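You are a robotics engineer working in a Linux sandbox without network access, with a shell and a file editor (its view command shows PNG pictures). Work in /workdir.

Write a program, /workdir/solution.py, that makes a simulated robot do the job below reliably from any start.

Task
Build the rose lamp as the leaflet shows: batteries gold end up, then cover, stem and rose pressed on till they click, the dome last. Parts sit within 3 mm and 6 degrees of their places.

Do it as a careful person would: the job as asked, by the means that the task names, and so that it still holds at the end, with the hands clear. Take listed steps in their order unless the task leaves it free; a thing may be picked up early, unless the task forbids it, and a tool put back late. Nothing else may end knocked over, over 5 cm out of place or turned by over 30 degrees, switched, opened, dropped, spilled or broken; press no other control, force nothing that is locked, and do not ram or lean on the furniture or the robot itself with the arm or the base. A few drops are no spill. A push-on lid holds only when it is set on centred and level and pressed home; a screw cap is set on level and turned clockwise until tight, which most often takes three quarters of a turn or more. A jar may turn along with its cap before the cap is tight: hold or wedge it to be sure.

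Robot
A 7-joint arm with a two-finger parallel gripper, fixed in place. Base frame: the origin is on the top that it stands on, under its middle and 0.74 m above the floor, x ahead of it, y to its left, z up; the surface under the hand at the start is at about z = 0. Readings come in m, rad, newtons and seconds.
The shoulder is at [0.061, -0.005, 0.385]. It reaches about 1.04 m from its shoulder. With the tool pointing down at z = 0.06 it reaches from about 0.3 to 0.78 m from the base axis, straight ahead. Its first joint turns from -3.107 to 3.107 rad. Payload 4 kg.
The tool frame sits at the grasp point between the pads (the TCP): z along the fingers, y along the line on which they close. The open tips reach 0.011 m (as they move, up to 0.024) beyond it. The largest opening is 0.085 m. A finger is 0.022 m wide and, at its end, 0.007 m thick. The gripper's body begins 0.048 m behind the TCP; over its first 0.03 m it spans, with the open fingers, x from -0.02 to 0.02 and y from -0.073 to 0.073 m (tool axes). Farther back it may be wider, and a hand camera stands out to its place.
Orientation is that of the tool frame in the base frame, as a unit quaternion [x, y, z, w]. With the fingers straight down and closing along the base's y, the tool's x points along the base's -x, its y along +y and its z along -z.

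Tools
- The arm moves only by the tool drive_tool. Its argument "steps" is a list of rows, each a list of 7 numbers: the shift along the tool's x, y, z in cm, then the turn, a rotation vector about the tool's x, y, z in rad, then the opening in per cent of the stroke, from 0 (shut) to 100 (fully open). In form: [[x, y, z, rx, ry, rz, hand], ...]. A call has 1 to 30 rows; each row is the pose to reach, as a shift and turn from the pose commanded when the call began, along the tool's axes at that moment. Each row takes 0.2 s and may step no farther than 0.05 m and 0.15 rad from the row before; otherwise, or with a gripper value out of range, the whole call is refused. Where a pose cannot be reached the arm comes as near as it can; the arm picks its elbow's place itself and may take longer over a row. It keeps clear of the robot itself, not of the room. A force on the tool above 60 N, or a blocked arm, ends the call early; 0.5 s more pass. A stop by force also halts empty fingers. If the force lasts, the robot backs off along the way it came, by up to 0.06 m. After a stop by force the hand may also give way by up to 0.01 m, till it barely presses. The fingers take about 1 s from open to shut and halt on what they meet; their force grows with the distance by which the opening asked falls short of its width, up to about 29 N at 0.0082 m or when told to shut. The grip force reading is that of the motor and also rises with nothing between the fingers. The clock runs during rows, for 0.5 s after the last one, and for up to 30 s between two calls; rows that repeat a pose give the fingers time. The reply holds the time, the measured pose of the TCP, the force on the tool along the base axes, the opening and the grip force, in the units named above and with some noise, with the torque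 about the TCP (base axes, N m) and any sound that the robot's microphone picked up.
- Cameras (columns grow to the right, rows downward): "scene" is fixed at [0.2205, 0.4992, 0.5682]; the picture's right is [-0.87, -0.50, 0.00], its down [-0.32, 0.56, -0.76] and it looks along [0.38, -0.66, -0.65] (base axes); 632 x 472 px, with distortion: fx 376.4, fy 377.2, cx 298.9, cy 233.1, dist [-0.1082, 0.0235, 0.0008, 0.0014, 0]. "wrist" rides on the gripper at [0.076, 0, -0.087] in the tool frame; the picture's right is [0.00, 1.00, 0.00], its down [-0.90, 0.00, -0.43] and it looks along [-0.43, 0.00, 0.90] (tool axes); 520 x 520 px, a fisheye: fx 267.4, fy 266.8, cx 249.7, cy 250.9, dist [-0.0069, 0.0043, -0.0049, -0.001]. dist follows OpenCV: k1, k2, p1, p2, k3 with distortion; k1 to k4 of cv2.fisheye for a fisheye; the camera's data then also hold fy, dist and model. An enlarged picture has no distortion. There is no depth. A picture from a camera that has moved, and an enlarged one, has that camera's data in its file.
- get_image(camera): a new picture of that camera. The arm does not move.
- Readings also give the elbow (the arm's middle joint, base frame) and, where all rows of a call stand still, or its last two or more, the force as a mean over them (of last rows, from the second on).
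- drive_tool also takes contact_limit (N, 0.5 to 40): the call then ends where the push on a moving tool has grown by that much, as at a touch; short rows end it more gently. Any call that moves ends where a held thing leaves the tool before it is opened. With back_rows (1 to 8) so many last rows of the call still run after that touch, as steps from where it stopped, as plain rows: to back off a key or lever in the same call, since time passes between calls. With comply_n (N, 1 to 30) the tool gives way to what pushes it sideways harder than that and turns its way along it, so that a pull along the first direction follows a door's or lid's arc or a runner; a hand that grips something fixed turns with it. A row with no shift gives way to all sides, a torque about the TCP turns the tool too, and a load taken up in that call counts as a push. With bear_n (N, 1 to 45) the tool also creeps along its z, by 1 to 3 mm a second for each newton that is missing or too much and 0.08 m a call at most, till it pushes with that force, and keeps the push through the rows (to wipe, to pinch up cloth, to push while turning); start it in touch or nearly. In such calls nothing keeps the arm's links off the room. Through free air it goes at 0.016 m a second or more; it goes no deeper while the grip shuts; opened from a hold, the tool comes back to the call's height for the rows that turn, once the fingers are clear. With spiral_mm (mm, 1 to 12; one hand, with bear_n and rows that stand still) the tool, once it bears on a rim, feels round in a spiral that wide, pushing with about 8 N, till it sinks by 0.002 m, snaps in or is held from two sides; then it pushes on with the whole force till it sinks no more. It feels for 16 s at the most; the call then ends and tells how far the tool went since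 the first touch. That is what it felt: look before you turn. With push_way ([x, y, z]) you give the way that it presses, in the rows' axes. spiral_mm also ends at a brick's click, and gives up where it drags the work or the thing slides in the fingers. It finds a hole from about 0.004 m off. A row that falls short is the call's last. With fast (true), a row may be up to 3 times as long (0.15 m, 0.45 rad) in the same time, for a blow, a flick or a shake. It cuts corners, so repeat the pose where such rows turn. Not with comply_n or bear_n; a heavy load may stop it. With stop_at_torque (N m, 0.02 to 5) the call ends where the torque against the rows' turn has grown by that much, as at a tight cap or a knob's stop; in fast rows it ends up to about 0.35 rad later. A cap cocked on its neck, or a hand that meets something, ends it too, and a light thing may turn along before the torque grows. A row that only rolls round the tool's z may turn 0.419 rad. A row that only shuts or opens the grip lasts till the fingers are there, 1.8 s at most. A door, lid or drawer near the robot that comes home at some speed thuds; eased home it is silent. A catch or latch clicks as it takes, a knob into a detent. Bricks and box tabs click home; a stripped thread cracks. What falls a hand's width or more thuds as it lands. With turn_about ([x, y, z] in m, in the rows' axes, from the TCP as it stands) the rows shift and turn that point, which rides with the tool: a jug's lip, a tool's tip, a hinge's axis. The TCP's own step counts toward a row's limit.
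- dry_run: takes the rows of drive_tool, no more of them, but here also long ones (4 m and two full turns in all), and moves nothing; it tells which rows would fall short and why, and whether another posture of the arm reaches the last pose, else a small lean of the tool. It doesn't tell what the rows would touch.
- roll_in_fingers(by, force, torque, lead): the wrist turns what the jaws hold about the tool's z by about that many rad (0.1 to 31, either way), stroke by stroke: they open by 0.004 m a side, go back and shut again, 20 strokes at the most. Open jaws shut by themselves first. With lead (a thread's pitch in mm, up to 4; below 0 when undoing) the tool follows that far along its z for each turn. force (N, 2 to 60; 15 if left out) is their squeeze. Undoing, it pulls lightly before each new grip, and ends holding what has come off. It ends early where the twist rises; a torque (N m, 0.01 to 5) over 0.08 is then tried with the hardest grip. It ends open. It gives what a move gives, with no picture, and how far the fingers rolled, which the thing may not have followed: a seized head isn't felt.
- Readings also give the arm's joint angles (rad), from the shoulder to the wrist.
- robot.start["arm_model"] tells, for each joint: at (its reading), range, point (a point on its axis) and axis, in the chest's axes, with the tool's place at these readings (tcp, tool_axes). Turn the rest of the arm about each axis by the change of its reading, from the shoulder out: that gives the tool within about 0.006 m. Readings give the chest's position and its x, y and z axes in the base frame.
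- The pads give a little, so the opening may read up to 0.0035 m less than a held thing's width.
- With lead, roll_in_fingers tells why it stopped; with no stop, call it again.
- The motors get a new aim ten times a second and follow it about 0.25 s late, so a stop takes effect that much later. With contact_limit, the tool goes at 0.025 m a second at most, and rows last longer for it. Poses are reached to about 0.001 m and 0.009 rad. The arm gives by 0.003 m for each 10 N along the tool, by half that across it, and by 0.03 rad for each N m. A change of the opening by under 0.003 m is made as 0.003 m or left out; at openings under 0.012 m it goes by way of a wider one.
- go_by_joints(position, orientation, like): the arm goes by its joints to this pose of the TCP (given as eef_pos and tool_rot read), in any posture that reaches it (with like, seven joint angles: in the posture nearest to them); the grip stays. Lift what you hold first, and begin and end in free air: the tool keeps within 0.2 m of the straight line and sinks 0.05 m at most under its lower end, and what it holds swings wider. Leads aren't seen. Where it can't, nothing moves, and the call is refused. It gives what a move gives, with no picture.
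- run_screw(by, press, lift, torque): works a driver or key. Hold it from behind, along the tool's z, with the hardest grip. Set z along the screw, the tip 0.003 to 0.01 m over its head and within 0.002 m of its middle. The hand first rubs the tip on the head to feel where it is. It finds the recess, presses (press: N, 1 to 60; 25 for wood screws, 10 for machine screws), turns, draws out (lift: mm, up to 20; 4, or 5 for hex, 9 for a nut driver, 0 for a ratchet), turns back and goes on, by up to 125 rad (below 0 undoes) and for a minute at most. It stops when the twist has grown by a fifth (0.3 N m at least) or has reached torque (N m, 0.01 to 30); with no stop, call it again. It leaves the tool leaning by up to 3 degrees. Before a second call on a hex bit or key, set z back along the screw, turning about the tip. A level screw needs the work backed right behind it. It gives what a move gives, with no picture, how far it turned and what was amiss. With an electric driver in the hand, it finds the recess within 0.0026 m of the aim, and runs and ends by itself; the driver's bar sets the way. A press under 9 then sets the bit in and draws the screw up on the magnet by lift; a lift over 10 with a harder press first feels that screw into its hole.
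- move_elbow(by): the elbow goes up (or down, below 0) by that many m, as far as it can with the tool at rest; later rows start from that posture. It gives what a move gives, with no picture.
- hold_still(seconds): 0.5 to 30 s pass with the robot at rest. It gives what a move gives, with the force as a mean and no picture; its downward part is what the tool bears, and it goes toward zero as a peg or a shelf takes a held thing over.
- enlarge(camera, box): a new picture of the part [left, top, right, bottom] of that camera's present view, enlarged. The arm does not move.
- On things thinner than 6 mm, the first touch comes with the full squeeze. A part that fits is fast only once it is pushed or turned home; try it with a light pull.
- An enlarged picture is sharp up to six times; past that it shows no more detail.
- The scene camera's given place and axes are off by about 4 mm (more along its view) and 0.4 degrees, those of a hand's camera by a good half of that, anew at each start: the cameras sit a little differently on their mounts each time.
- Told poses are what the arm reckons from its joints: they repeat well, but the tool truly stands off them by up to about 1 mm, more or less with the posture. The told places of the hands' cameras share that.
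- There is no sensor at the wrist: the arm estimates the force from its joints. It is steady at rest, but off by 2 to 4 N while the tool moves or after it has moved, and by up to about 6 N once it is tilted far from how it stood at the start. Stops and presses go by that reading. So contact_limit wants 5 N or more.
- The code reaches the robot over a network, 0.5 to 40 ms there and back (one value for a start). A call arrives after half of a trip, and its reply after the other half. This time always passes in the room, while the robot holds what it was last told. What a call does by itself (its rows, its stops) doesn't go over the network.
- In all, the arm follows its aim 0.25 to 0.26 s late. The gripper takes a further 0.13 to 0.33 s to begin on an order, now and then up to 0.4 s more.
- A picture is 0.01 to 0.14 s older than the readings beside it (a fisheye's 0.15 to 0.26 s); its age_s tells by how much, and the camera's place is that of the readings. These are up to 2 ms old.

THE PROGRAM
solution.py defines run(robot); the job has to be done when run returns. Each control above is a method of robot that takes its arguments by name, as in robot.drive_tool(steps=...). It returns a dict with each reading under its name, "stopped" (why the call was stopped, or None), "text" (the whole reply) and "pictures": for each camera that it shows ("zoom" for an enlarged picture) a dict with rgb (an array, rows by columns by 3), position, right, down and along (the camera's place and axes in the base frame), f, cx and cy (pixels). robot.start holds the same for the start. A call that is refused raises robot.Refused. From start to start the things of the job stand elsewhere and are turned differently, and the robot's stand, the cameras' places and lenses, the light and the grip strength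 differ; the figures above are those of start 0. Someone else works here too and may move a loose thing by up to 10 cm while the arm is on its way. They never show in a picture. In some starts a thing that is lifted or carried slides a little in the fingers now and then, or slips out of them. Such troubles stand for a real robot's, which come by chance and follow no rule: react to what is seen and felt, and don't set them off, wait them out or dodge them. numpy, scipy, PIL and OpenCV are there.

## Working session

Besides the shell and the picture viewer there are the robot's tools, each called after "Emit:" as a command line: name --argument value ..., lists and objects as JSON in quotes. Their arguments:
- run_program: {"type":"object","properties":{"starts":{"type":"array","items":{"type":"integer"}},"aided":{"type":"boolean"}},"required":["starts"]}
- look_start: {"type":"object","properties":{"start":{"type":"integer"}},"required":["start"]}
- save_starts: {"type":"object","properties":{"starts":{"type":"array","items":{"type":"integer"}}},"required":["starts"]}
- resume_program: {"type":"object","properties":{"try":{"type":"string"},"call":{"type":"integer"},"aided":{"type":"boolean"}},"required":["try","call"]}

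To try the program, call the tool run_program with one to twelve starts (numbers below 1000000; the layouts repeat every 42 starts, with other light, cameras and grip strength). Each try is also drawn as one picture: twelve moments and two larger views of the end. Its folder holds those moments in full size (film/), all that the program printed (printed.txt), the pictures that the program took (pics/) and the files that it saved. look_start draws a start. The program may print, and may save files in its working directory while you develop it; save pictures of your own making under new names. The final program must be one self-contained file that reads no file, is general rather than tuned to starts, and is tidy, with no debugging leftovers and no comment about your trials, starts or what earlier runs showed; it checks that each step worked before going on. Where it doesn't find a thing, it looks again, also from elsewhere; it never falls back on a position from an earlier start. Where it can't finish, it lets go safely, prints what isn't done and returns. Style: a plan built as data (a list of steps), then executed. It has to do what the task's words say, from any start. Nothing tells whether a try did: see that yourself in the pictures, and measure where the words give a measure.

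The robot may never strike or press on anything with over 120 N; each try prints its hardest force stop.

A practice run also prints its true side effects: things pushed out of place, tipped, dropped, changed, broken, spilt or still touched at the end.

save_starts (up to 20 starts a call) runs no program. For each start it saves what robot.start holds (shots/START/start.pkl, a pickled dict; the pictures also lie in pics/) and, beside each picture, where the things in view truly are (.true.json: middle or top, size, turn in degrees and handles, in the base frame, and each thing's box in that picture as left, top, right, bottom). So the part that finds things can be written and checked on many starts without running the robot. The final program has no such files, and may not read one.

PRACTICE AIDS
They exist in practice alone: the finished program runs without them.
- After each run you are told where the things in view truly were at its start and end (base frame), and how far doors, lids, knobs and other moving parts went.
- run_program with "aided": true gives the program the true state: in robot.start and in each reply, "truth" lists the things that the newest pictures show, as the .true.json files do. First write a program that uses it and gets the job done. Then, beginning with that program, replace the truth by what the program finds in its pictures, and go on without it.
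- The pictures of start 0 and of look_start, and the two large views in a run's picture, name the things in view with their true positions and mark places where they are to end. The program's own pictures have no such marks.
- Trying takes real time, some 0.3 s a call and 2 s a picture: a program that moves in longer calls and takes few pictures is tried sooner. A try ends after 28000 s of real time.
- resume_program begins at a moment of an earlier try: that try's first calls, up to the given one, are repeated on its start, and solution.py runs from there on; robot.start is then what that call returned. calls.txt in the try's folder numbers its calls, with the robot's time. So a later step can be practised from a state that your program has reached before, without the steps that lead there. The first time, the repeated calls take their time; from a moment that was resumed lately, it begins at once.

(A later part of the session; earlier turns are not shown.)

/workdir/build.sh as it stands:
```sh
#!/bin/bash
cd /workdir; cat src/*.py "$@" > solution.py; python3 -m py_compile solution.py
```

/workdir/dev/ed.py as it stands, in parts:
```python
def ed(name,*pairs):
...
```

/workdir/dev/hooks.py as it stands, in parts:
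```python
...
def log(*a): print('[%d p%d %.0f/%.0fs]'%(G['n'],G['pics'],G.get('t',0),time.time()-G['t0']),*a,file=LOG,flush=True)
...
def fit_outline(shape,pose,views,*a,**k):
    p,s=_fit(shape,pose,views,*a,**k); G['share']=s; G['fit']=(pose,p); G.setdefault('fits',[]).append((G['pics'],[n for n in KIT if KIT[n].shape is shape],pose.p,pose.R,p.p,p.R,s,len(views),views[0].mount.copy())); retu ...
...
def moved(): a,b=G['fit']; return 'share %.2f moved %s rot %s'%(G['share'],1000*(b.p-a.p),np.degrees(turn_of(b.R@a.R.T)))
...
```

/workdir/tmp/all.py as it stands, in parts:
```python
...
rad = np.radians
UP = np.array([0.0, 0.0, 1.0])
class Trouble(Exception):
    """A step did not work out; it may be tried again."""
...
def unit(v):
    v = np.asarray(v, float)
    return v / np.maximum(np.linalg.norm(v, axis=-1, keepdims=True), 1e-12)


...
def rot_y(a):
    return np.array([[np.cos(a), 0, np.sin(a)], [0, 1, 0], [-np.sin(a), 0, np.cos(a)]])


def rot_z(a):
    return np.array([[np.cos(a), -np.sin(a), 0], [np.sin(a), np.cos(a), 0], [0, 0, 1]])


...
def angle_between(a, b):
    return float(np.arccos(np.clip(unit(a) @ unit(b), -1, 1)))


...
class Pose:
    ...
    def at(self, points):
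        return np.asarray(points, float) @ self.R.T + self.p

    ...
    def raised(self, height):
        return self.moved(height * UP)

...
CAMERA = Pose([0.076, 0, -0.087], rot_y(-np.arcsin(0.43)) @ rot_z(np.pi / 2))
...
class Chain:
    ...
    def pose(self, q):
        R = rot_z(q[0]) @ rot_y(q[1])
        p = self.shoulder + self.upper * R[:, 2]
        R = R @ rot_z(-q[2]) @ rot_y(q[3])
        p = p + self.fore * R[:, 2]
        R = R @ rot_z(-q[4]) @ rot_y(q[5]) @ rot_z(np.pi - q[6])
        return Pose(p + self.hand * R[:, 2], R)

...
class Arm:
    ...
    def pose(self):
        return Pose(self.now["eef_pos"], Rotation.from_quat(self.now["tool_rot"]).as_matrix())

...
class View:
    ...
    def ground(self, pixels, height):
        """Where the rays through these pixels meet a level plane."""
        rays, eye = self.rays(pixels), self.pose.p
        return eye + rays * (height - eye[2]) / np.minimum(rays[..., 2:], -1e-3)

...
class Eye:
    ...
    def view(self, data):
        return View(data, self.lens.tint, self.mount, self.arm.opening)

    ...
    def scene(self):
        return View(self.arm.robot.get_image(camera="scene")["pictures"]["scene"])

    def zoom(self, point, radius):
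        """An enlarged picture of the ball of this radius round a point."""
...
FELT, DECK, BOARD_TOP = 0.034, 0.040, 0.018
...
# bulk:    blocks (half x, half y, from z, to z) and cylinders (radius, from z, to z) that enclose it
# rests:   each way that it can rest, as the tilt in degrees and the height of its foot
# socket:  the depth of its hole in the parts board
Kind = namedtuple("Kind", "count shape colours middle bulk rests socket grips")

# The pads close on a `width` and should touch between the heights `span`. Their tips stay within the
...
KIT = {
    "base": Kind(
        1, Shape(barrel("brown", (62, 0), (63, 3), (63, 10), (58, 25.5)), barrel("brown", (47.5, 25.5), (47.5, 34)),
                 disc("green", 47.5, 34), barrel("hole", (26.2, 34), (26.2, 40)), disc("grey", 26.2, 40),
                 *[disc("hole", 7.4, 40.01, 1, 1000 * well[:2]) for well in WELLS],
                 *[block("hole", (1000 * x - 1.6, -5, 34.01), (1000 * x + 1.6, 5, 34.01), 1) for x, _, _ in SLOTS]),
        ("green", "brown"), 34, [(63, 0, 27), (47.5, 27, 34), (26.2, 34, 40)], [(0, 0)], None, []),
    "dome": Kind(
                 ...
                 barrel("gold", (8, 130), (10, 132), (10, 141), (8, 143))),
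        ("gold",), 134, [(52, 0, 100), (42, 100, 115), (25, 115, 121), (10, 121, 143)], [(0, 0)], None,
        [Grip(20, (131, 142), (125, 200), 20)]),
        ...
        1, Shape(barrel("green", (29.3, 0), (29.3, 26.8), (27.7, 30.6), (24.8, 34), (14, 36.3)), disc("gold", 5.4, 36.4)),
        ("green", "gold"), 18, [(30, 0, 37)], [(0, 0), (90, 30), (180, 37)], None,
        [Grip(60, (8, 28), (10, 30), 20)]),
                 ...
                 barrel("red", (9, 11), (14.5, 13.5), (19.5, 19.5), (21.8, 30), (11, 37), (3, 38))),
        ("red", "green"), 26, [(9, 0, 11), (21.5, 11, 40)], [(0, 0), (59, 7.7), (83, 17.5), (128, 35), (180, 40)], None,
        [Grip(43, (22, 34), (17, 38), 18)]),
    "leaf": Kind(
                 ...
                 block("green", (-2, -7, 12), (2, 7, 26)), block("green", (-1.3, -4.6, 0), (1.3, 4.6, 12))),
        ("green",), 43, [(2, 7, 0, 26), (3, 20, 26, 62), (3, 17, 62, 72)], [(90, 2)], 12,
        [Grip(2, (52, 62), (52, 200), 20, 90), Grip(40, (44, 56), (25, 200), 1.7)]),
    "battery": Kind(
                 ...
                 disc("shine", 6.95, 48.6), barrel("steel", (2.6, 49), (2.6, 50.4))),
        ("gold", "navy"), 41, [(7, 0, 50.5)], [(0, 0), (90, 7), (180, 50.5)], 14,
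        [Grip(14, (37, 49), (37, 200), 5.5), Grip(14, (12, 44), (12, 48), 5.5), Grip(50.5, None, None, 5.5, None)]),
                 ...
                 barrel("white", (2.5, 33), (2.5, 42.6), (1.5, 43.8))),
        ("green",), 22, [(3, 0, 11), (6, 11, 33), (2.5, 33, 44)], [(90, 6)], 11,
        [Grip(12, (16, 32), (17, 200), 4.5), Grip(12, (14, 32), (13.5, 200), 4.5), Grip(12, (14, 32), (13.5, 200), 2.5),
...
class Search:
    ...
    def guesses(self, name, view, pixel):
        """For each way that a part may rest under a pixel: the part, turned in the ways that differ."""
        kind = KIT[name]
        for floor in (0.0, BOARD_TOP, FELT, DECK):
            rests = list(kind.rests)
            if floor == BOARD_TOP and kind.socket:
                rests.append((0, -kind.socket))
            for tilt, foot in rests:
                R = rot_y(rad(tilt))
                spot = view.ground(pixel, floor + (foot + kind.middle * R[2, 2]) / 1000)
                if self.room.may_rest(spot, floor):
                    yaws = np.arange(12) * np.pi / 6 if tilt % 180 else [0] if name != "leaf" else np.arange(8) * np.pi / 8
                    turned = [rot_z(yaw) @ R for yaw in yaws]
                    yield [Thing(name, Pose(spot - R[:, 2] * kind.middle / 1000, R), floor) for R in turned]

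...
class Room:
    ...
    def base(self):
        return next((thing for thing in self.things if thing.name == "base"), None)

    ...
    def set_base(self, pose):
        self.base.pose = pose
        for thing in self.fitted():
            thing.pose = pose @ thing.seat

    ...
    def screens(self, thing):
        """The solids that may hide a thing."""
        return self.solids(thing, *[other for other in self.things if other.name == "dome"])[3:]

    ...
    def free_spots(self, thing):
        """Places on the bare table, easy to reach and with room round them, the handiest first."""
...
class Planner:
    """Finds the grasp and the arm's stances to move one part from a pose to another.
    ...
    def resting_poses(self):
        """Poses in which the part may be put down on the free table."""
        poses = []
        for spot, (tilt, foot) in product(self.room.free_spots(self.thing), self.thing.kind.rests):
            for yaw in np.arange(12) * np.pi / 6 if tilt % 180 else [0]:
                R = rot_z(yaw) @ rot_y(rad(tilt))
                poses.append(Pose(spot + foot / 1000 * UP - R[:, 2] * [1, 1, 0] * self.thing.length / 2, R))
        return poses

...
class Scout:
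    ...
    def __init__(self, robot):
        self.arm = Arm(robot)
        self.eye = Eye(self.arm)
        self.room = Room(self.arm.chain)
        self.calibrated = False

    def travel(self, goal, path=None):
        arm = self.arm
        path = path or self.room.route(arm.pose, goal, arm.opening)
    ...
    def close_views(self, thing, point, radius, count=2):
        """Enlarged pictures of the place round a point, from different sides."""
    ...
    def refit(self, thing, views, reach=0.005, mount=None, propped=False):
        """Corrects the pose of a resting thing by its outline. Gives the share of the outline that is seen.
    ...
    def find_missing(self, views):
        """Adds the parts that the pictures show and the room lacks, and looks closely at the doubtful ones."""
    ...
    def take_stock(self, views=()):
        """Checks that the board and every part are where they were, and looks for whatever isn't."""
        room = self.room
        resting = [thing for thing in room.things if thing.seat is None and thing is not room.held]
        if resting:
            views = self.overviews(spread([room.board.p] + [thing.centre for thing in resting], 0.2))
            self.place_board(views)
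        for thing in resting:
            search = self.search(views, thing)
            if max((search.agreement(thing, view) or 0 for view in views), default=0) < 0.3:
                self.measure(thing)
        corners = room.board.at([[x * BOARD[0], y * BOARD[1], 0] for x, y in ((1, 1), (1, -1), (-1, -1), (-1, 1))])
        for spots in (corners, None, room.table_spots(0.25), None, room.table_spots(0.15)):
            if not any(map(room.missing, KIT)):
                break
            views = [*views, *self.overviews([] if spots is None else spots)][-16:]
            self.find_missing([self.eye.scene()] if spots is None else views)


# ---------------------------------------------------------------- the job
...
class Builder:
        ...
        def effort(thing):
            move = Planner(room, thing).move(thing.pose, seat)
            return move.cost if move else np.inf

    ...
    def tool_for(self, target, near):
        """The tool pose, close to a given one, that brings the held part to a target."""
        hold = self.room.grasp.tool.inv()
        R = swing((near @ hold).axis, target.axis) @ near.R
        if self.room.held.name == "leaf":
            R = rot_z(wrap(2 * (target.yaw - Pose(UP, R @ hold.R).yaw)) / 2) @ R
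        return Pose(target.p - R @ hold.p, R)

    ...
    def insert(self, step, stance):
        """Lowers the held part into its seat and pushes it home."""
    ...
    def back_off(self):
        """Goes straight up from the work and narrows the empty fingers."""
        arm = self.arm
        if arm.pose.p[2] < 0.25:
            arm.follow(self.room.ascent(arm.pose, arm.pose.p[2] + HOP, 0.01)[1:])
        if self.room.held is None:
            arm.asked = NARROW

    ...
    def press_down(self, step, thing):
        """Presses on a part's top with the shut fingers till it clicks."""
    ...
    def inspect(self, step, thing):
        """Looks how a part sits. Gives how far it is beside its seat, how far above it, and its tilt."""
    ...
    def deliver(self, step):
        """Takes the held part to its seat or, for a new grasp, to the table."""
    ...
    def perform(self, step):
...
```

```bash
cd /workdir && cat src/j_job.py; cat dev/hooks.py dev/drop.py dev/ed.py dev/rp.py dev/t_plan.py dev/pics.py; cat dev/lg.sh 2>/dev/null || cat lg.sh
```

```text
# ---------------------------------------------------------------- the job

# gates:  the heights above its seat at which the part's foot passes into something narrow
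# forces: the pushes (N) that are tried in turn to bring it home
Step = namedtuple("Step", "title part seat gates forces clicks")

PLAN = [
    *[Step("stand battery %d in its well, gold end up" % (k + 1), "battery", Pose(well + 0.006 * UP), (0.034,), (7,), False)
      for k, well in enumerate(WELLS)],
    Step("press the cover on", "cover", Pose(FELT * UP), (0.023, 0.006), (16, 20, 24), True),
    Step("press the stem on", "stem", Pose(0.060 * UP), (0.011,), (14, 18, 22), True),
    *[Step("push leaf %d into its slot" % (k + 1), "leaf", Pose(slot + 0.022 * UP), (0.012,), (9, 12), False)
      for k, slot in enumerate(SLOTS)],
    Step("press the rose on", "rose", Pose(0.093 * UP), (0.011,), (14, 18, 22), True),
    Step("set the dome over it all", "dome", Pose(0.027 * UP), (0.108, 0.007), (5,), False),
]


class Builder:
    """Carries out the steps of the plan."""

    def __init__(self, robot):
        self.scout = Scout(robot)
        self.arm, self.eye, self.room = self.scout.arm, self.scout.eye, self.scout.room
        self.first_hold = None  # the held part's pose in the tool's axes, as it was picked up

    def seat(self, step):
        if self.room.base is None:
            raise Trouble("the base is not to be found")
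        return self.room.base.pose @ step.seat

    def fetch(self, step):
        """Picks up a part for a step or, where it can't be got at, the part that is in the way."""
        room, seat = self.room, self.seat(step)

        def effort(thing):
            move = Planner(room, thing).move(thing.pose, seat)
            return move.cost if move else np.inf

        if not room.loose(step.part):
            raise Trouble("no %s is to be found" % step.part)
        thing = min(room.loose(step.part), key=effort)
        near = [other for other in room.things if other.seat is None and other is not thing
                and np.linalg.norm(other.centre - thing.centre) < other.radius + thing.radius + 0.03]
        if not all(self.scout.measure(other) for other in [other for other in near if not other.views] + [thing]):
            raise Trouble("a part is no longer where it was")
        for slack in (0.0, 0.0015, 0.003):
            move = Planner(room, thing, slack=slack).next_move(seat)
            if move:
                return self.pick(thing, move)
            for other in near:
                if other.name not in ("base", "leaf") and Planner(room, thing, other, slack).next_move(seat):
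                    move = Planner(room, other, slack=slack).next_move(None)
                    if move:
                        return self.pick(other, move)
        raise Trouble("the %s can't be got at" % step.part)

    def pick(self, thing, move):
        arm, room, scout = self.arm, self.room, self.scout
        hold = move.stance.tool.inv() @ thing.pose
        thing.misses += 1
        scout.travel(move.stance.tool.raised(HOP))
        arm.grip(move.stance.opening)
        view = self.eye.zoom(thing.centre, thing.radius + 0.015)
        if not scout.is_there(thing, view):
            raise Trouble("the %s is no longer where it was" % thing.name)
        scout.refit(thing, thing.views + [view], 0.003)
        tool = thing.pose @ hold.inv()
        arm.settle(tool.raised(HOP - 0.01))
        arm.feel(tool, 7, 0.002)
        if arm.pose.p[2] > tool.p[2] + 0.002:
            raise Trouble("the fingers met something beside the %s" % thing.name)
        miss = arm.pose.inv() @ tool
        width = arm.grip(0.0)
        if not max(0.001, move.grasp.width - 0.005) < width < move.grasp.width + 0.004:
            arm.grip(move.stance.opening)
            raise Trouble("the fingers did not shut on the %s" % thing.name)
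        hold = Pose(miss.p * [1, 0, 1], rot_y(turn_of(miss.R)[1])) @ hold
        room.held, room.grasp = thing, Grasp(hold.inv(), move.grasp.width, 0.0)
        self.first_hold, thing.misses = hold, 0
        arm.follow(room.ascent(arm.pose, arm.pose.p[2] + HOP, 0.005)[1:])

    def check_hold(self):
        """Looks how the part sits in the fingers, where it may have slid or turned."""
        room, tool = self.room, self.arm.pose
        thing = room.held
        held = tool @ room.grasp.tool.inv()
        view = self.eye.zoom(held.at([0, 0, min(thing.length / 2, 0.025)]), min(thing.radius, 0.055) + 0.012)
        pads = tool @ Pose([0, 0, tip_reach(room.grasp.width) - 0.008])
        starts = [pads @ Pose([0, 0, 0], rot_y(turn)) @ pads.inv() @ held.raised(-slide)
                  for slide, turn in product((0.0, 0.006), (0.0, 0.2, -0.2, 0.45, -0.45))]
        leeway = [0.001, 0.0003, 0.001, 0.005, 0.02, 0.005]
        fits = [fit_outline(thing.kind.shape, start, [view], leeway, pads, 0.004, room.screens(thing))
                for start in [tool @ self.first_hold] + starts]
        thing.pose = max(fits, key=lambda fit: fit[1] + 0.25 * (fit is fits[0]))[0]
        room.grasp = room.grasp._replace(tool=thing.pose.inv() @ tool)

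    def tool_for(self, target, near):
        """The tool pose, close to a given one, that brings the held part to a target."""
        hold = self.room.grasp.tool.inv()
        R = swing((near @ hold).axis, target.axis) @ near.R
        if self.room.held.name == "leaf":
            R = rot_z(wrap(2 * (target.yaw - Pose(UP, R @ hold.R).yaw)) / 2) @ R
        return Pose(target.p - R @ hold.p, R)

    def line_up(self, step, tool):
        """Looks at the base and the held part together. Gives the tool's pose with the part in its seat."""
        room, scout = self.room, self.scout
        before = room.base.pose
        self.check_hold()
        share = scout.refit(room.base, [scout.masked(self.eye.zoom(before.at(FELT * UP), 0.07))], 0.004)
        if share < 0.3 or np.linalg.norm(room.base.pose.p - before.p) > 0.004:
            room.set_base(before)
            scout.measure(room.base)
            raise Trouble("the base is no longer where it was")
        goal = self.tool_for(self.seat(step), tool)
        if np.linalg.norm(goal.p - tool.p) > 0.005 or angle_between(goal.axis, tool.axis) > 0.08:
            raise Trouble("the %s has slid in the fingers" % step.part)
        return goal

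    def insert(self, step, stance):
        """Lowers the held part into its seat and pushes it home."""
        arm, tool = self.arm, stance.tool
        self.scout.travel(tool.raised(step.gates[0] + 0.02))
        for gate in step.gates:
            if gate == step.gates[0]:
                tool = self.line_up(step, tool)
            if arm.feel(tool.raised(gate + 0.004), 7, 0.002):
                raise Trouble("the %s met something on its way down" % step.part)
            tool = self.line_up(step, tool)
            arm.settle(tool.raised(gate + 0.003))
        arm.clicked = False
        arm.feel(tool.raised(-0.001), 9, 0.001)
        for force in step.forces:
            if not arm.clicked and arm.pose.p[2] > tool.p[2] + max(gate - 0.0035, gate / 3):
                arm.bear(step.forces[0], spiral_mm=4)
            if not arm.clicked and (step.clicks or arm.pose.p[2] > tool.p[2] + 0.001):
                arm.bear(force)
        if not arm.clicked and arm.pose.p[2] > tool.p[2] + max(0.004, gate / 3):
            raise Trouble("the %s does not go in" % step.part)

    def release(self, opening):
        arm, room = self.arm, self.room
        room.held.pose = arm.pose @ room.grasp.tool.inv()
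        room.held.misses = 0
        room.held = room.grasp = None
        arm.grip(opening)
        self.back_off()

    def back_off(self):
        """Goes straight up from the work and narrows the empty fingers."""
        arm = self.arm
        if arm.pose.p[2] < 0.25:
            arm.follow(self.room.ascent(arm.pose, arm.pose.p[2] + HOP, 0.01)[1:])
        if self.room.held is None:
            arm.asked = NARROW

    def put_down(self, move):
        arm, thing = self.arm, self.room.held
        tool = move.stance.tool
        self.scout.travel(tool.raised(HOP))
        self.check_hold()
        tool = self.tool_for(move.end, tool)
        arm.feel(tool.raised(0.006), 7, 0.003) or arm.feel(tool.raised(-0.002), 5, 0.0007)
        self.release(move.stance.opening)
        thing.pose, thing.floor, thing.views = move.end, 0.0, []

    def press_down(self, step, thing):
        """Presses on a part's top with the shut fingers till it clicks."""
        arm = self.arm
        top = Grasp(Pose([0, 0, thing.length + tip_reach(0)], aim(0)), 0.0, 0.0)
        stance = Planner(self.room, thing).stance(top, self.seat(step))
        if stance:
            self.scout.travel(stance.tool.raised(0.025))
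            arm.grip(0.0)
            arm.feel(stance.tool.raised(-0.002), 9, 0.001)
            for force in (*step.forces, 30):
                if not arm.clicked:
                    arm.bear(force)
            self.back_off()

    def inspect(self, step, thing):
        """Looks how a part sits. Gives how far it is beside its seat, how far above it, and its tilt."""
        room, scout = self.room, self.scout
        views = scout.close_views(thing, (thing.centre + room.base.centre) / 2, 0.075 + 0.2 * thing.length)
        scout.refit(room.base, views, 0.004)
        seat = self.seat(step)
        leeway = [0.002, 0.002, 0.003, 0.04, 0.04, 0.04 if thing.name == "leaf" else 1e-4]
        fits = [fit_outline(thing.kind.shape, start, views, leeway, start, 0.006, room.screens(thing))
                for start in (seat, seat.raised(step.gates[-1] / 2))]
        thing.pose, share = max(fits, key=lambda fit: fit[1])
        off = thing.centre - seat.at([0, 0, thing.length / 2])
        return (np.hypot(*off[:2]), off[2], angle_between(thing.pose.axis, UP)) if share > 0.18 else (np.inf,) * 3

    def deliver(self, step):
        """Takes the held part to its seat or, for a new grasp, to the table."""
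        room = self.room
        thing = room.held
        seat = self.seat(step) if thing.name == step.part else None
        planner = Planner(room, thing, slack=0.002)
        thing.misses += 1
        move = thing.misses > 4 and planner.next_move(None) or planner.next_move(seat)
        if move is None:
            raise Trouble("there is no place for the %s as it is held" % thing.name)
        if move.end is not seat:
            return self.put_down(move)
        self.insert(step, move.stance)
        thing.seat = step.seat
        self.release(move.stance.opening)

    def confirm(self, step, thing):
        """Makes sure that a part sits within 3 mm and 6 degrees of its place and, if it has to, that it has clicked."""
        beside, above, tilt = self.inspect(step, thing)
        if step.clicks and not self.arm.clicked and beside < 0.006 and tilt < rad(15):
            self.press_down(step, thing)
            beside, above, tilt = self.inspect(step, thing)
        if not (step.clicks and self.arm.clicked) and (np.hypot(beside, above) > 0.003 or tilt > rad(6)):
            thing.seat = None
            raise Trouble("the %s does not sit right" % thing.name)
        thing.pose = self.seat(step)

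    def recover(self):
        """After a mishap: finds out whether the hand still holds its part, and gets clear of the work."""
        arm, room = self.arm, self.room
        arm.now = arm.robot.hold_still(seconds=1.0)
        if room.held and arm.opening < room.grasp.width / 2:
            room.things.remove(room.held)
            room.held = room.grasp = None
        self.back_off()

    def perform(self, step):
        room = self.room
        for _ in range(20):
            try:
                placed = [thing for thing in room.things if thing.seat is step.seat]
                if placed:
                    return self.confirm(step, placed[0])
                if room.held is None or room.base is None:
                    self.scout.take_stock()
                if room.held is None:
                    self.fetch(step)
                self.deliver(step)
            except Trouble as trouble:
                print("%s: %s" % (step.title, trouble))
                self.recover()
        raise Trouble("it failed too often")

    def let_go(self):
        """Puts down what is still held and takes the hand well clear."""
        arm, room = self.arm, self.room
        if room.held:
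            move = Planner(room, room.held, slack=0.003).next_move(None)
            if move:
                self.put_down(move)
        if arm.pose.p[2] < 0.25:
            arm.follow(room.ascent(arm.pose, 0.25)[1:])


def run(robot):
    builder, to_do = Builder(robot), list(PLAN)
    try:
        builder.scout.take_stock(builder.scout.find_fixtures())
        while to_do:
            builder.perform(to_do[0])
            print("Done:", to_do.pop(0).title)
    except (Trouble, robot.Refused) as trouble:
        print("Stopped: %s. Not done: %s." % (trouble, "; ".join(step.title for step in to_do)))
    try:
        builder.let_go()
    except (Trouble, robot.Refused) as trouble:
        print("The hand could not get clear: %s." % trouble)

# ---- development hooks
import time, traceback, pickle, os
np.set_printoptions(precision=1,suppress=True,linewidth=170)
NAMES={'base':'lamp base','dome':'lamp dome','cover':'battery cover','rose':'lamp rose','leaf':'leaf pick','battery':'battery','stem':'light stem'}
LOG=open('log.txt','w'); G={'truth':[],'n':0,'t0':time.time(),'pics':0}
def log(*a): print('[%d p%d %.0f/%.0fs]'%(G['n'],G['pics'],G.get('t',0),time.time()-G['t0']),*a,file=LOG,flush=True)
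def err(th):
    c=[t for t in G['truth'] if t['name']==NAMES[th.name]]
    if not c: return ''
    t=min(c,key=lambda t:np.linalg.norm(th.centre-t['centre']))
    return 'err%s tilt %.0f/%s yaw %.0f/%s'%(1000*(th.centre-t['centre']),np.degrees(angle_between(th.pose.axis,UP)),t['tilt'],np.degrees(th.pose.yaw if abs(th.pose.axis[2])>.7 else np.arctan2(*th.pose.axis[1::-1])),t['yaw'])
class Spy:
    def __init__(s,r): s.r=r; s.start=r.start; s.Refused=r.Refused; G['truth']=r.start.get('truth',[])
    def __getattr__(s,n):
        f=getattr(s.r,n)
        def g(**k):
            r=f(**k); G['n']+=1; G['t']=r.get('t',G.get('t'))
            if r.get('pictures'): G['pics']+=1
            if r.get('pictures') and 'truth' in r: G['truth']=r['truth']
            o={a:b for a,b in k.items() if a not in('steps','push_way')}
            if n=='drive_tool' and (o or r['stopped'] or r.get('heard')):
                if 'contact_limit' not in o or r['stopped'] or r.get('heard'):
                    log('     ',n,o,'p',1000*np.array(r['eef_pos']),'F',r['contact_force'],'op %.1f'%(1000*r['opening']),(r['stopped'] or '').split(':',1)[-1].split(';')[0].replace('the force on the tool changed by as much as was asked','touch'),r.get('heard') or '')
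            return r
        return g
def hook(cls,name,after=None,before=None):
    f=getattr(cls,name)
    def g(self,*a,**k):
        b=before(self,*a,**k) if before else None
        r=f(self,*a,**k)
        if after: after(self,r,b,*a,**k)
        return r
    setattr(cls,name,g)
_fit=fit_outline
def fit_outline(shape,pose,views,*a,**k):
    p,s=_fit(shape,pose,views,*a,**k); G['share']=s; G['fit']=(pose,p); G.setdefault('fits',[]).append((G['pics'],[n for n in KIT if KIT[n].shape is shape],pose.p,pose.R,p.p,p.R,s,len(views),views[0].mount.copy())); return p,s
def st(s,room): return 'c%.1f lean %.0f roll %.0f ease %.2f op %.0f'%(s.cost,np.degrees(angle_between(s.tool.axis,-UP)),np.degrees(s.tool.R[2,1]),room.chain.ease(s.tool),1000*s.opening)
def moved(): a,b=G['fit']; return 'share %.2f moved %s rot %s'%(G['share'],1000*(b.p-a.p),np.degrees(turn_of(b.R@a.R.T)))
hook(Scout,'measure',lambda s,r,b,th: log('  measure',th.name,r,'floor',th.floor,'share %.2f'%G.get('share',0),err(th),1000*s.eye.mount if th.name=='base' else ''))
hook(Scout,'find_missing',lambda s,r,b,v: log('  found',len(v),[t.name+str(np.round(1000*t.centre).astype(int)) for t in s.room.things if t not in b],'missing',[n for n in KIT if s.room.missing(n)]),lambda s,v:list(s.room.things))
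hook(Scout,'place_board',lambda s,r,b,v: log('  board',len(v),moved()))
hook(Scout,'find_fixtures',lambda s,r,b: log('fixtures',1000*s.room.board.p,np.degrees(s.room.board.yaw),1000*(s.room.board.inv()@s.room.leaflet).p))
hook(Builder,'pick',lambda s,r,b,th,m: log('  picked: last look',moved(),'op %.1f'%(1000*s.arm.opening),'g',s.arm.now['grip_force']),lambda s,th,m: log('  pick',th.name,'w%.0f'%(1000*m.grasp.width),st(m.stance,s.room),'to',1000*m.end.p))
hook(Builder,'check_hold',lambda s,r,b: log('   hold share %.2f'%G['fits'][-11][6],'best %.2f'%max(f[6] for f in G['fits'][-11:]),'moved',1000*(s.room.grasp.tool.inv().p-b.p),'rot',np.degrees(turn_of(s.room.grasp.tool.inv().R@b.R.T)),err(s.room.held)),lambda s:s.room.grasp.tool.inv())
hook(Builder,'line_up',lambda s,r,b,step,tool: (G.update(tool=r),log('   base',moved(),err(s.room.base))))
hook(Builder,'insert',lambda s,r,b,step,x: log('  inserted',s.arm.clicked,'left',1000*(s.arm.pose.p-G['tool'].p),'F',s.arm.now['contact_force']),lambda s,step,x: log('  insert',st(x,s.room)))
hook(Builder,'put_down',None,lambda s,m: log('  put down',st(m.stance,s.room),1000*m.end.p,m.end.axis))
hook(Builder,'inspect',lambda s,r,b,step,th: log('  seated %.1f %.1f %.1f'%(1000*r[0],1000*r[1],np.degrees(r[2])),'shares %.2f %.2f'%(G['fits'][-2][6],G['fits'][-1][6]),err(th)))
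hook(Builder,'recover',None,lambda s: log('TROUBLE',sys.exc_info()[1]))
hook(Builder,'perform',None,lambda s,step: log('STEP',step.title))
def true_of(th):
    c=[t for t in G['truth'] if t['name']==NAMES[th.name]]
    return min(c,key=lambda t:np.linalg.norm(th.centre-t['centre'])) if c else None
def side(s,r,b):
    th=s.room.held; t=true_of(th); T=s.arm.pose
    if t:
        d=1000*(np.array(t['centre'])-(T@s.first_hold).at([0,0,th.length/2]))@T.R; a=np.degrees(angle_between((T@s.first_hold).axis,UP))-t['tilt']
        if np.linalg.norm(d)>2.2 or abs(a)>2.5: log('   DRIFT',th.name,d,'%.0f'%a)
    if SIDE and th.misses<3:
        v=View(s.arm.robot.start['pictures']['scene']); k=G['pics']; c=v.pixels(th.pose.p); h=50
        c=np.clip(c,h,v.size-1-h); s.arm.robot.enlarge(camera='scene',box=[int(x) for x in (*(c-h),*(c+h))])
        G.setdefault('side',[]).append(dict(k=k,name=th.name,tool=(T.p,T.R),hold=(s.first_hold.p,s.first_hold.R),truth=t,mount=s.eye.mount.copy(),op=s.arm.opening,w=s.room.grasp.width,things=[(x.name,x.pose.p,x.pose.R) for x in s.room.things if x is not th]))
SIDE=True
hook(Builder,'check_hold',side)
import sys, builtins
def print(*a,**k):
    if 'file' in k or not str(a[0]).startswith('Done'): builtins.print(*a,**k)
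_run=run
def run(robot):
    try: _run(Spy(robot))
    finally:
        log('end'); pickle.dump(G.get('side'),open('side.pkl','wb')); pickle.dump(G.get('fits'),open('fits.pkl','wb'))

# ---- test: drop things on purpose
DROPS={'leaf':2,'cover':1,'battery':1}
_deliver=Builder.deliver
def deliver(s,step):
    th=s.room.held
    if DROPS.get(th.name,0)>0 and abs(th.pose.axis[2])>0.9 and th.name not in G.setdefault('dropped',{}).get(id(step),[]):
        G['dropped'][id(step)]=[th.name]; DROPS[th.name]-=1
        spot=s.room.free_spots(th)[0]; T=s.arm.pose
        goal=Pose(spot+(T.p[2]+0.02)*UP,T.R@rot_y(0.5 if th.name!='cover' else -1.0)); s.scout.travel(goal); s.arm.grip(0.08); s.arm.grip(0.0); log('DROPPED',th.name); raise Trouble('dropped')
    return _deliver(s,step)
Builder.deliver=deliver
SIDE=False
def ed(name,*pairs):
    import glob
    p=glob.glob(f'/workdir/src/{name}_*.py')[0] if len(name)==1 else name; s=open(p).read()
    for a,b in zip(pairs[::2],pairs[1::2]):
        if isinstance(a,tuple):
            i=s.index(a[0]); j=s.index(a[1],i) if a[1] else len(s); s=s[:i]+b+s[j:]
        else:
            assert s.count(a)==1,(s.count(a),a); s=s.replace(a,b)
    open(p,'w').write(s)
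from load import *
import time,re
g=src(); globals().update(g)
NAMES={'base':'lamp base','dome':'lamp dome','cover':'battery cover','rose':'lamp rose','leaf':'leaf pick','battery':'battery','stem':'light stem'}
class Run:
    def __init__(s,name):
        s.d=sorted(glob.glob(f'/workdir/runs/{name}'))[-1]; s.s=int(s.d.split('start')[1])
        s.f=sorted(glob.glob(f'{s.d}/pics/*.png'),key=lambda x:(int(x.split('/')[-1].split('_')[0]),x))[1:]
        s.mount=np.zeros(6); s.tint=None; s.tint=s.view(0).tint
    def data(s,k):
        j=json.load(open(s.f[k][:-4]+'.json')); j['rgb']=cv2.imread(s.f[k])[:,:,::-1].copy(); return j
    def view(s,k,op=0.016): return View(s.data(k),s.tint,s.mount,op)
    def whole(s,a,b): return [s.view(k) for k in range(a,min(b+1,len(s.f))) if 'wrist' in s.f[k]]
    def room(s):
        r=Room(Chain(start(s.s%42 if s.s%42<31 else 0))); vs=s.whole(1,3); r.table=find_table(vs); r.board=find_board(vs)[0]; r.leaflet=find_leaflet(vs,r.table)[0]; return r
def over(shape,pose,v,blockers=(),col=(0,255,255),im=None):
    im=v.rgb.copy() if im is None else im
    local,n,i,o=shape.outline(v,pose,blockers)
    for p in v.pixels(pose.at(local)): cv2.circle(im,(int(round(p[0]*16)),int(round(p[1]*16))),14,col,-1,cv2.LINE_AA,4)
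    return im
def crop(im,c,h):
    c=np.round(c).astype(int); return cv2.copyMakeBorder(im,h+600,h+600,h+600,h+600,0)[c[1]+600:c[1]+2*h+600,c[0]+600:c[0]+2*h+600]
from t_find import *
def world(s):
    d=start(s); t=truth(s); r=Room(Chain(d))
    c=np.array(t['battery cover'][0]['centre']); y=rad(t['leaf pick'][0]['yaw']); B=Pose([*(c-rot_z(y)@[0.045,0.1,0])[:2],0],rot_z(y))
    r.board=B; r.leaflet=B@Pose([0.1,0.167,0])
    l=B.inv().at(GRID); r.table=((l[...,1]>-0.43)&(l[...,1]<0.16)&(l[...,0]>-0.4)&(l[...,0]<0.45)).astype(np.uint8)
    for n,k in NAMES.items():
        for u in t.get(k,[]):
            th=Thing(n,ORIGIN); tilt=90 if 80<u['tilt']<100 else u['tilt']; R=rot_z(rad(u['yaw']))@rot_y(rad(tilt))
            th.pose=Pose(np.array(u['centre'])-R[:,2]*th.length/2,R)
            if tilt==0: th.pose.p[2]=u['foot_top_z'][0]
            r.things.append(th)
    return r
def desc(r,pl,m):
    out=''
    for P in (m.start,m.end):
        st=pl.stance(m.grasp,P); T=st.tool
        out+=' [c%.1f pitch %.0f ease %.2f op %.0f]'%(st.cost,-np.degrees(np.arctan2(-T.R[2,0],-T.R[2,2]))*-1,r.chain.ease(T),1000*(st.opening-m.grasp.width))
    return 'w%.0f'%(1000*m.grasp.width)+out
if __name__=='__main__':
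  SEATS=[('battery',w+UP*0.006) for w in WELLS]+[('cover',UP*0.034),('stem',UP*0.06)]+[('leaf',x+UP*0.022) for x in SLOTS]+[('rose',UP*0.093),('dome',UP*0.027)]
  for s in eval(sys.argv[1]):
    r=world(s); t0=time.time()
    for n,p in SEATS:
        if not r.loose(n): print(s,'no',n); continue
        seat=r.base.pose@Pose(p)
        th=min(r.loose(n),key=lambda t:getattr(Planner(r,t).move(t.pose,seat),'cost',99))
        for k in range(4):
            pl=Planner(r,th); m=pl.next_move(seat)
            if m is None: print(s,n,'NO MOVE'); break
            if m.cost>float(sys.argv[2]) or m.end is not seat or k: print(s,n,'r %.2f'%np.hypot(*th.pose.p[:2]),'%.2f'%m.cost,'seat' if m.end is seat else 'rest tilt %.0f'%np.degrees(angle_between(m.end.axis,UP)),desc(r,pl,m))
            th.pose=m.end
            if m.end is seat: break
        th.pose=seat; th.seat=Pose(p)
    if time.time()-t0>15: print(s,'time %.0f'%(time.time()-t0))
# usage: pics.py run cols size p1 p2 a-b ...  (p = picture counter of log.txt)
import cv2,glob,numpy as np,sys
d=sorted(glob.glob(f'/workdir/runs/{sys.argv[1]}'))[-1]; cols,size=int(sys.argv[2]),int(sys.argv[3])
f=sorted(glob.glob(f'{d}/pics/*.png'),key=lambda x:int(x.split('/')[-1].split('_')[0]))[1:]
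ks=[k for a in sys.argv[4:] for k in range(int(a.split('-')[0]),int(a.split('-')[-1])+1)]
ims=[]
for k in ks:
    i=cv2.imread(f[k]); s=size/max(i.shape[:2]); i=cv2.resize(i,None,fx=s,fy=s,interpolation=cv2.INTER_AREA)
    o=np.zeros((size,size,3),np.uint8); o[:i.shape[0],:i.shape[1]]=i[:size,:size]
    cv2.putText(o,'p%d '%k+f[k].split('/')[-1][:-4],(4,16),0,0.5,(0,255,255),1); ims.append(o)
while len(ims)%cols: ims.append(ims[0]*0)
cv2.imwrite('/workdir/tmp/a.png',np.vstack([np.hstack(ims[i:i+cols]) for i in range(0,len(ims),cols)]))
#!/bin/sh
# lg.sh run from to : compact log
sed -n "$2,$3p" runs/$1/log.txt | sed 's/ rot \[[^]]*\]//; s/drive_tool //; s/ floor 0.0//' | grep -v "   board\|^\[[0-9 p/s]*\]   board" | cut -c1-${4:-150}
```

```bash
cd /workdir && cp -r src tmp/src_015 && cat > tmp/e.py <<'EOF'
import sys; sys.path.insert(0,'/workdir/dev')
from ed import ed
ed('e',
'''# rests:   each way that it can rest, as the tilt in degrees and the height of its foot
# socket:  the depth of its hole in the parts board
Kind = namedtuple("Kind", "count shape colours middle bulk rests socket grips")
''','''# rests:   each way that it can rest: the tilt, the height of its foot and the turn about its own axis
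# sockets: the depth of the holes that take it, by the height of their rims
Kind = namedtuple("Kind", "count shape colours middle bulk rests sockets grips")
Rest = namedtuple("Rest", "tilt foot turn", defaults=[0])
''',
'(26.2, 34, 40)], [(0, 0)], None, []),','(26.2, 34, 40)], [Rest(0, 0)], {}, []),',
'(10, 121, 143)], [(0, 0)], None,','(10, 121, 143)], [Rest(0, 0)], {},',
'[(0, 0), (90, 30), (180, 37)], None,','[Rest(0, 0), Rest(90, 30), Rest(180, 37)], {},',
'''(21.5, 11, 40)], [(0, 0), (59, 7.7), (83, 17.5), (128, 35), (180, 40)], None,''','''(21.5, 11, 40)],
        [Rest(0, 0), Rest(59, 7.7), Rest(83, 17.5), Rest(128, 35), Rest(180, 40)], {},''',
'''(3, 17, 62, 72)], [(90, 2)], 12,''','''(3, 17, 62, 72)],
        [Rest(90, 2), Rest(72, 4.6, 90)], {BOARD_TOP: 12, FELT: 12},''',
'[(0, 0), (90, 7), (180, 50.5)], 14,','[Rest(0, 0), Rest(90, 7), Rest(180, 50.5)], {BOARD_TOP: 14, DECK: 34},',
'[(90, 6)], 11,','[Rest(90, 6)], {BOARD_TOP: 11},')
ed('f',
('''            rests = list(kind.rests)''','''                spot = view.ground(pixel, floor +'''),
'''            for tilt, foot, turn in kind.rests + [Rest(0, -kind.sockets[floor])] if floor in kind.sockets else kind.rests:
                R = rot_y(rad(tilt)) @ rot_z(rad(turn))
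''')
ed('h',
'''        for spot, (tilt, foot) in product(self.room.free_spots(self.thing), self.thing.kind.rests):
''','''        steady = [rest for rest in self.thing.kind.rests if not rest.turn]
        for spot, (tilt, foot, _) in product(self.room.free_spots(self.thing), steady):
''')
ed('i',
'''        self.calibrated = False

''','''        self.calibrated = False
        self.searches = 0  # how often the whole table was searched in vain

''',
'''            self.find_missing([self.eye.scene()] if spots is None else views)
''','''            self.find_missing([self.eye.scene()] if spots is None else views)
        self.searches += any(map(room.missing, KIT))
''')
ed('j',
'''        def effort(thing):
            move = Planner(room, thing).move(thing.pose, seat)
            return move.cost if move else np.inf
''','''        def effort(thing):
            away = np.linalg.norm((thing.centre - seat.p)[:2])
            if away < 0.07:
                return away
            move = Planner(room, thing).move(thing.pose, seat)
            return 1 + move.cost if move else np.inf
''',
'''        self.first_hold, thing.misses = hold, 0
''','''        self.first_hold, thing.misses, arm.clicked = hold, 0, False
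''',
'''        goal = self.tool_for(self.seat(step), tool)
''','''        # Seen from low down, a shift along the line of sight can't be told from a change of height.
        sight = unit(before.p - self.arm.pose.at(CAMERA.p)) * [1, 1, 0]
        room.set_base(room.base.pose.moved(-sight * (sight @ (room.base.pose.p - before.p))))
        goal = self.tool_for(self.seat(step), tool)
''',
('''    def inspect(self, step, thing):''','''    def deliver('''),
'''    def inspect(self, step, thing, count=2):
        """Looks how a part sits. Gives how far it is beside its seat, how far above it, and its tilt."""
        room, scout = self.room, self.scout
        thing.pose = self.seat(step)
        views = scout.close_views(thing, thing.middle if thing.kind.sockets else thing.centre, thing.radius + 0.015, count)
        scout.refit(room.base, [self.eye.zoom(room.base.centre, 0.075)], 0.004)
        seat = self.seat(step)
        leeway = [0.002, 0.002, 0.003, 0.04, 0.04, 0.04 if thing.name == "leaf" else 1e-4]
        fits = [fit_outline(thing.kind.shape, start, views, leeway, start, 0.006, room.screens(thing))
                for start in (seat, seat.raised(step.gates[-1] / 2))]
        thing.pose, share = max(fits, key=lambda fit: fit[1] + 0.1 * (fit is fits[0]))
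        off = thing.centre - seat.at([0, 0, thing.length / 2])
        return (np.hypot(*off[:2]), off[2], angle_between(thing.pose.axis, UP)) if share > 0.18 else (np.inf,) * 3

''',
('''        beside, above, tilt = self.inspect(step, thing)
        if step.clicks and''','''    def perform('''),
'''        for count in (2, 4):
            beside, above, tilt = self.inspect(step, thing, count)
            if step.clicks and not self.arm.clicked and beside < 0.006 and tilt < rad(15):
                self.press_down(step, thing)
                beside, above, tilt = self.inspect(step, thing, count)
            if (step.clicks and self.arm.clicked) or (np.hypot(beside, above) < 0.003 and tilt < rad(6)):
                thing.pose = self.seat(step)
                return
        thing.seat, thing.views = None, []
        raise Trouble("the %s does not sit right" % thing.name)

    def recover(self, step):
        """After a mishap: finds out whether the hand still holds its part, and gets clear of the work.
        A part that was lost right over its seat is looked for there first."""
        arm, room, thing = self.arm, self.room, self.room.held
        arm.now = arm.robot.hold_still(seconds=1.0)
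        if thing and arm.opening < room.grasp.width / 2:
            room.held = room.grasp = None
            if thing.name == step.part and room.base and np.linalg.norm((thing.pose.p - self.seat(step).p)[:2]) < 0.01:
                thing.seat, thing.pose = step.seat, self.seat(step)
            else:
                room.things.remove(thing)
        self.back_off()

''',
'''        for _ in range(20):
            try:''','''        for _ in range(20):
            if self.scout.searches > 2:
                raise Trouble("the %s is not to be found" % " and the ".join(filter(room.missing, KIT)))
            try:''',
'                self.recover()','                self.recover(step)')
ed('/workdir/dev/hooks.py',"lambda s,r,b,step,th: log('  seated","lambda s,r,b,step,th,c=2: log('  seated","lambda s: log('TROUBLE'","lambda s,step: log('TROUBLE'")
EOF
python3 tmp/e.py && ./build.sh dev/hooks.py && ls runs | tail -5 && grep -n "socket" src/*.py
```

```text
014_start20
014_start23
014_start28
015_start4
015_start5
src/e_kit.py:15:# sockets: the depth of the holes that take it, by the height of their rims
src/e_kit.py:16:Kind = namedtuple("Kind", "count shape colours middle bulk rests sockets grips")
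src/f_find.py:114:            for tilt, foot, turn in kind.rests + [Rest(0, -kind.sockets[floor])] if floor in kind.sockets else kind.rests:
src/j_job.py:194:        views = scout.close_views(thing, thing.middle if thing.kind.sockets else thing.centre, thing.radius + 0.015, count)
```

```bash
cd /workdir && cat > tmp/e.py <<'EOF'
import sys; sys.path.insert(0,'/workdir/dev')
from ed import ed
ed('j','''        thing.seat, thing.views = None, []
''','''        thing.seat, thing.floor, thing.views = None, max(thing.kind.sockets, default=0.0), []
''')
EOF
python3 tmp/e.py && ./build.sh dev/hooks.py
```

```text
(no output)
```

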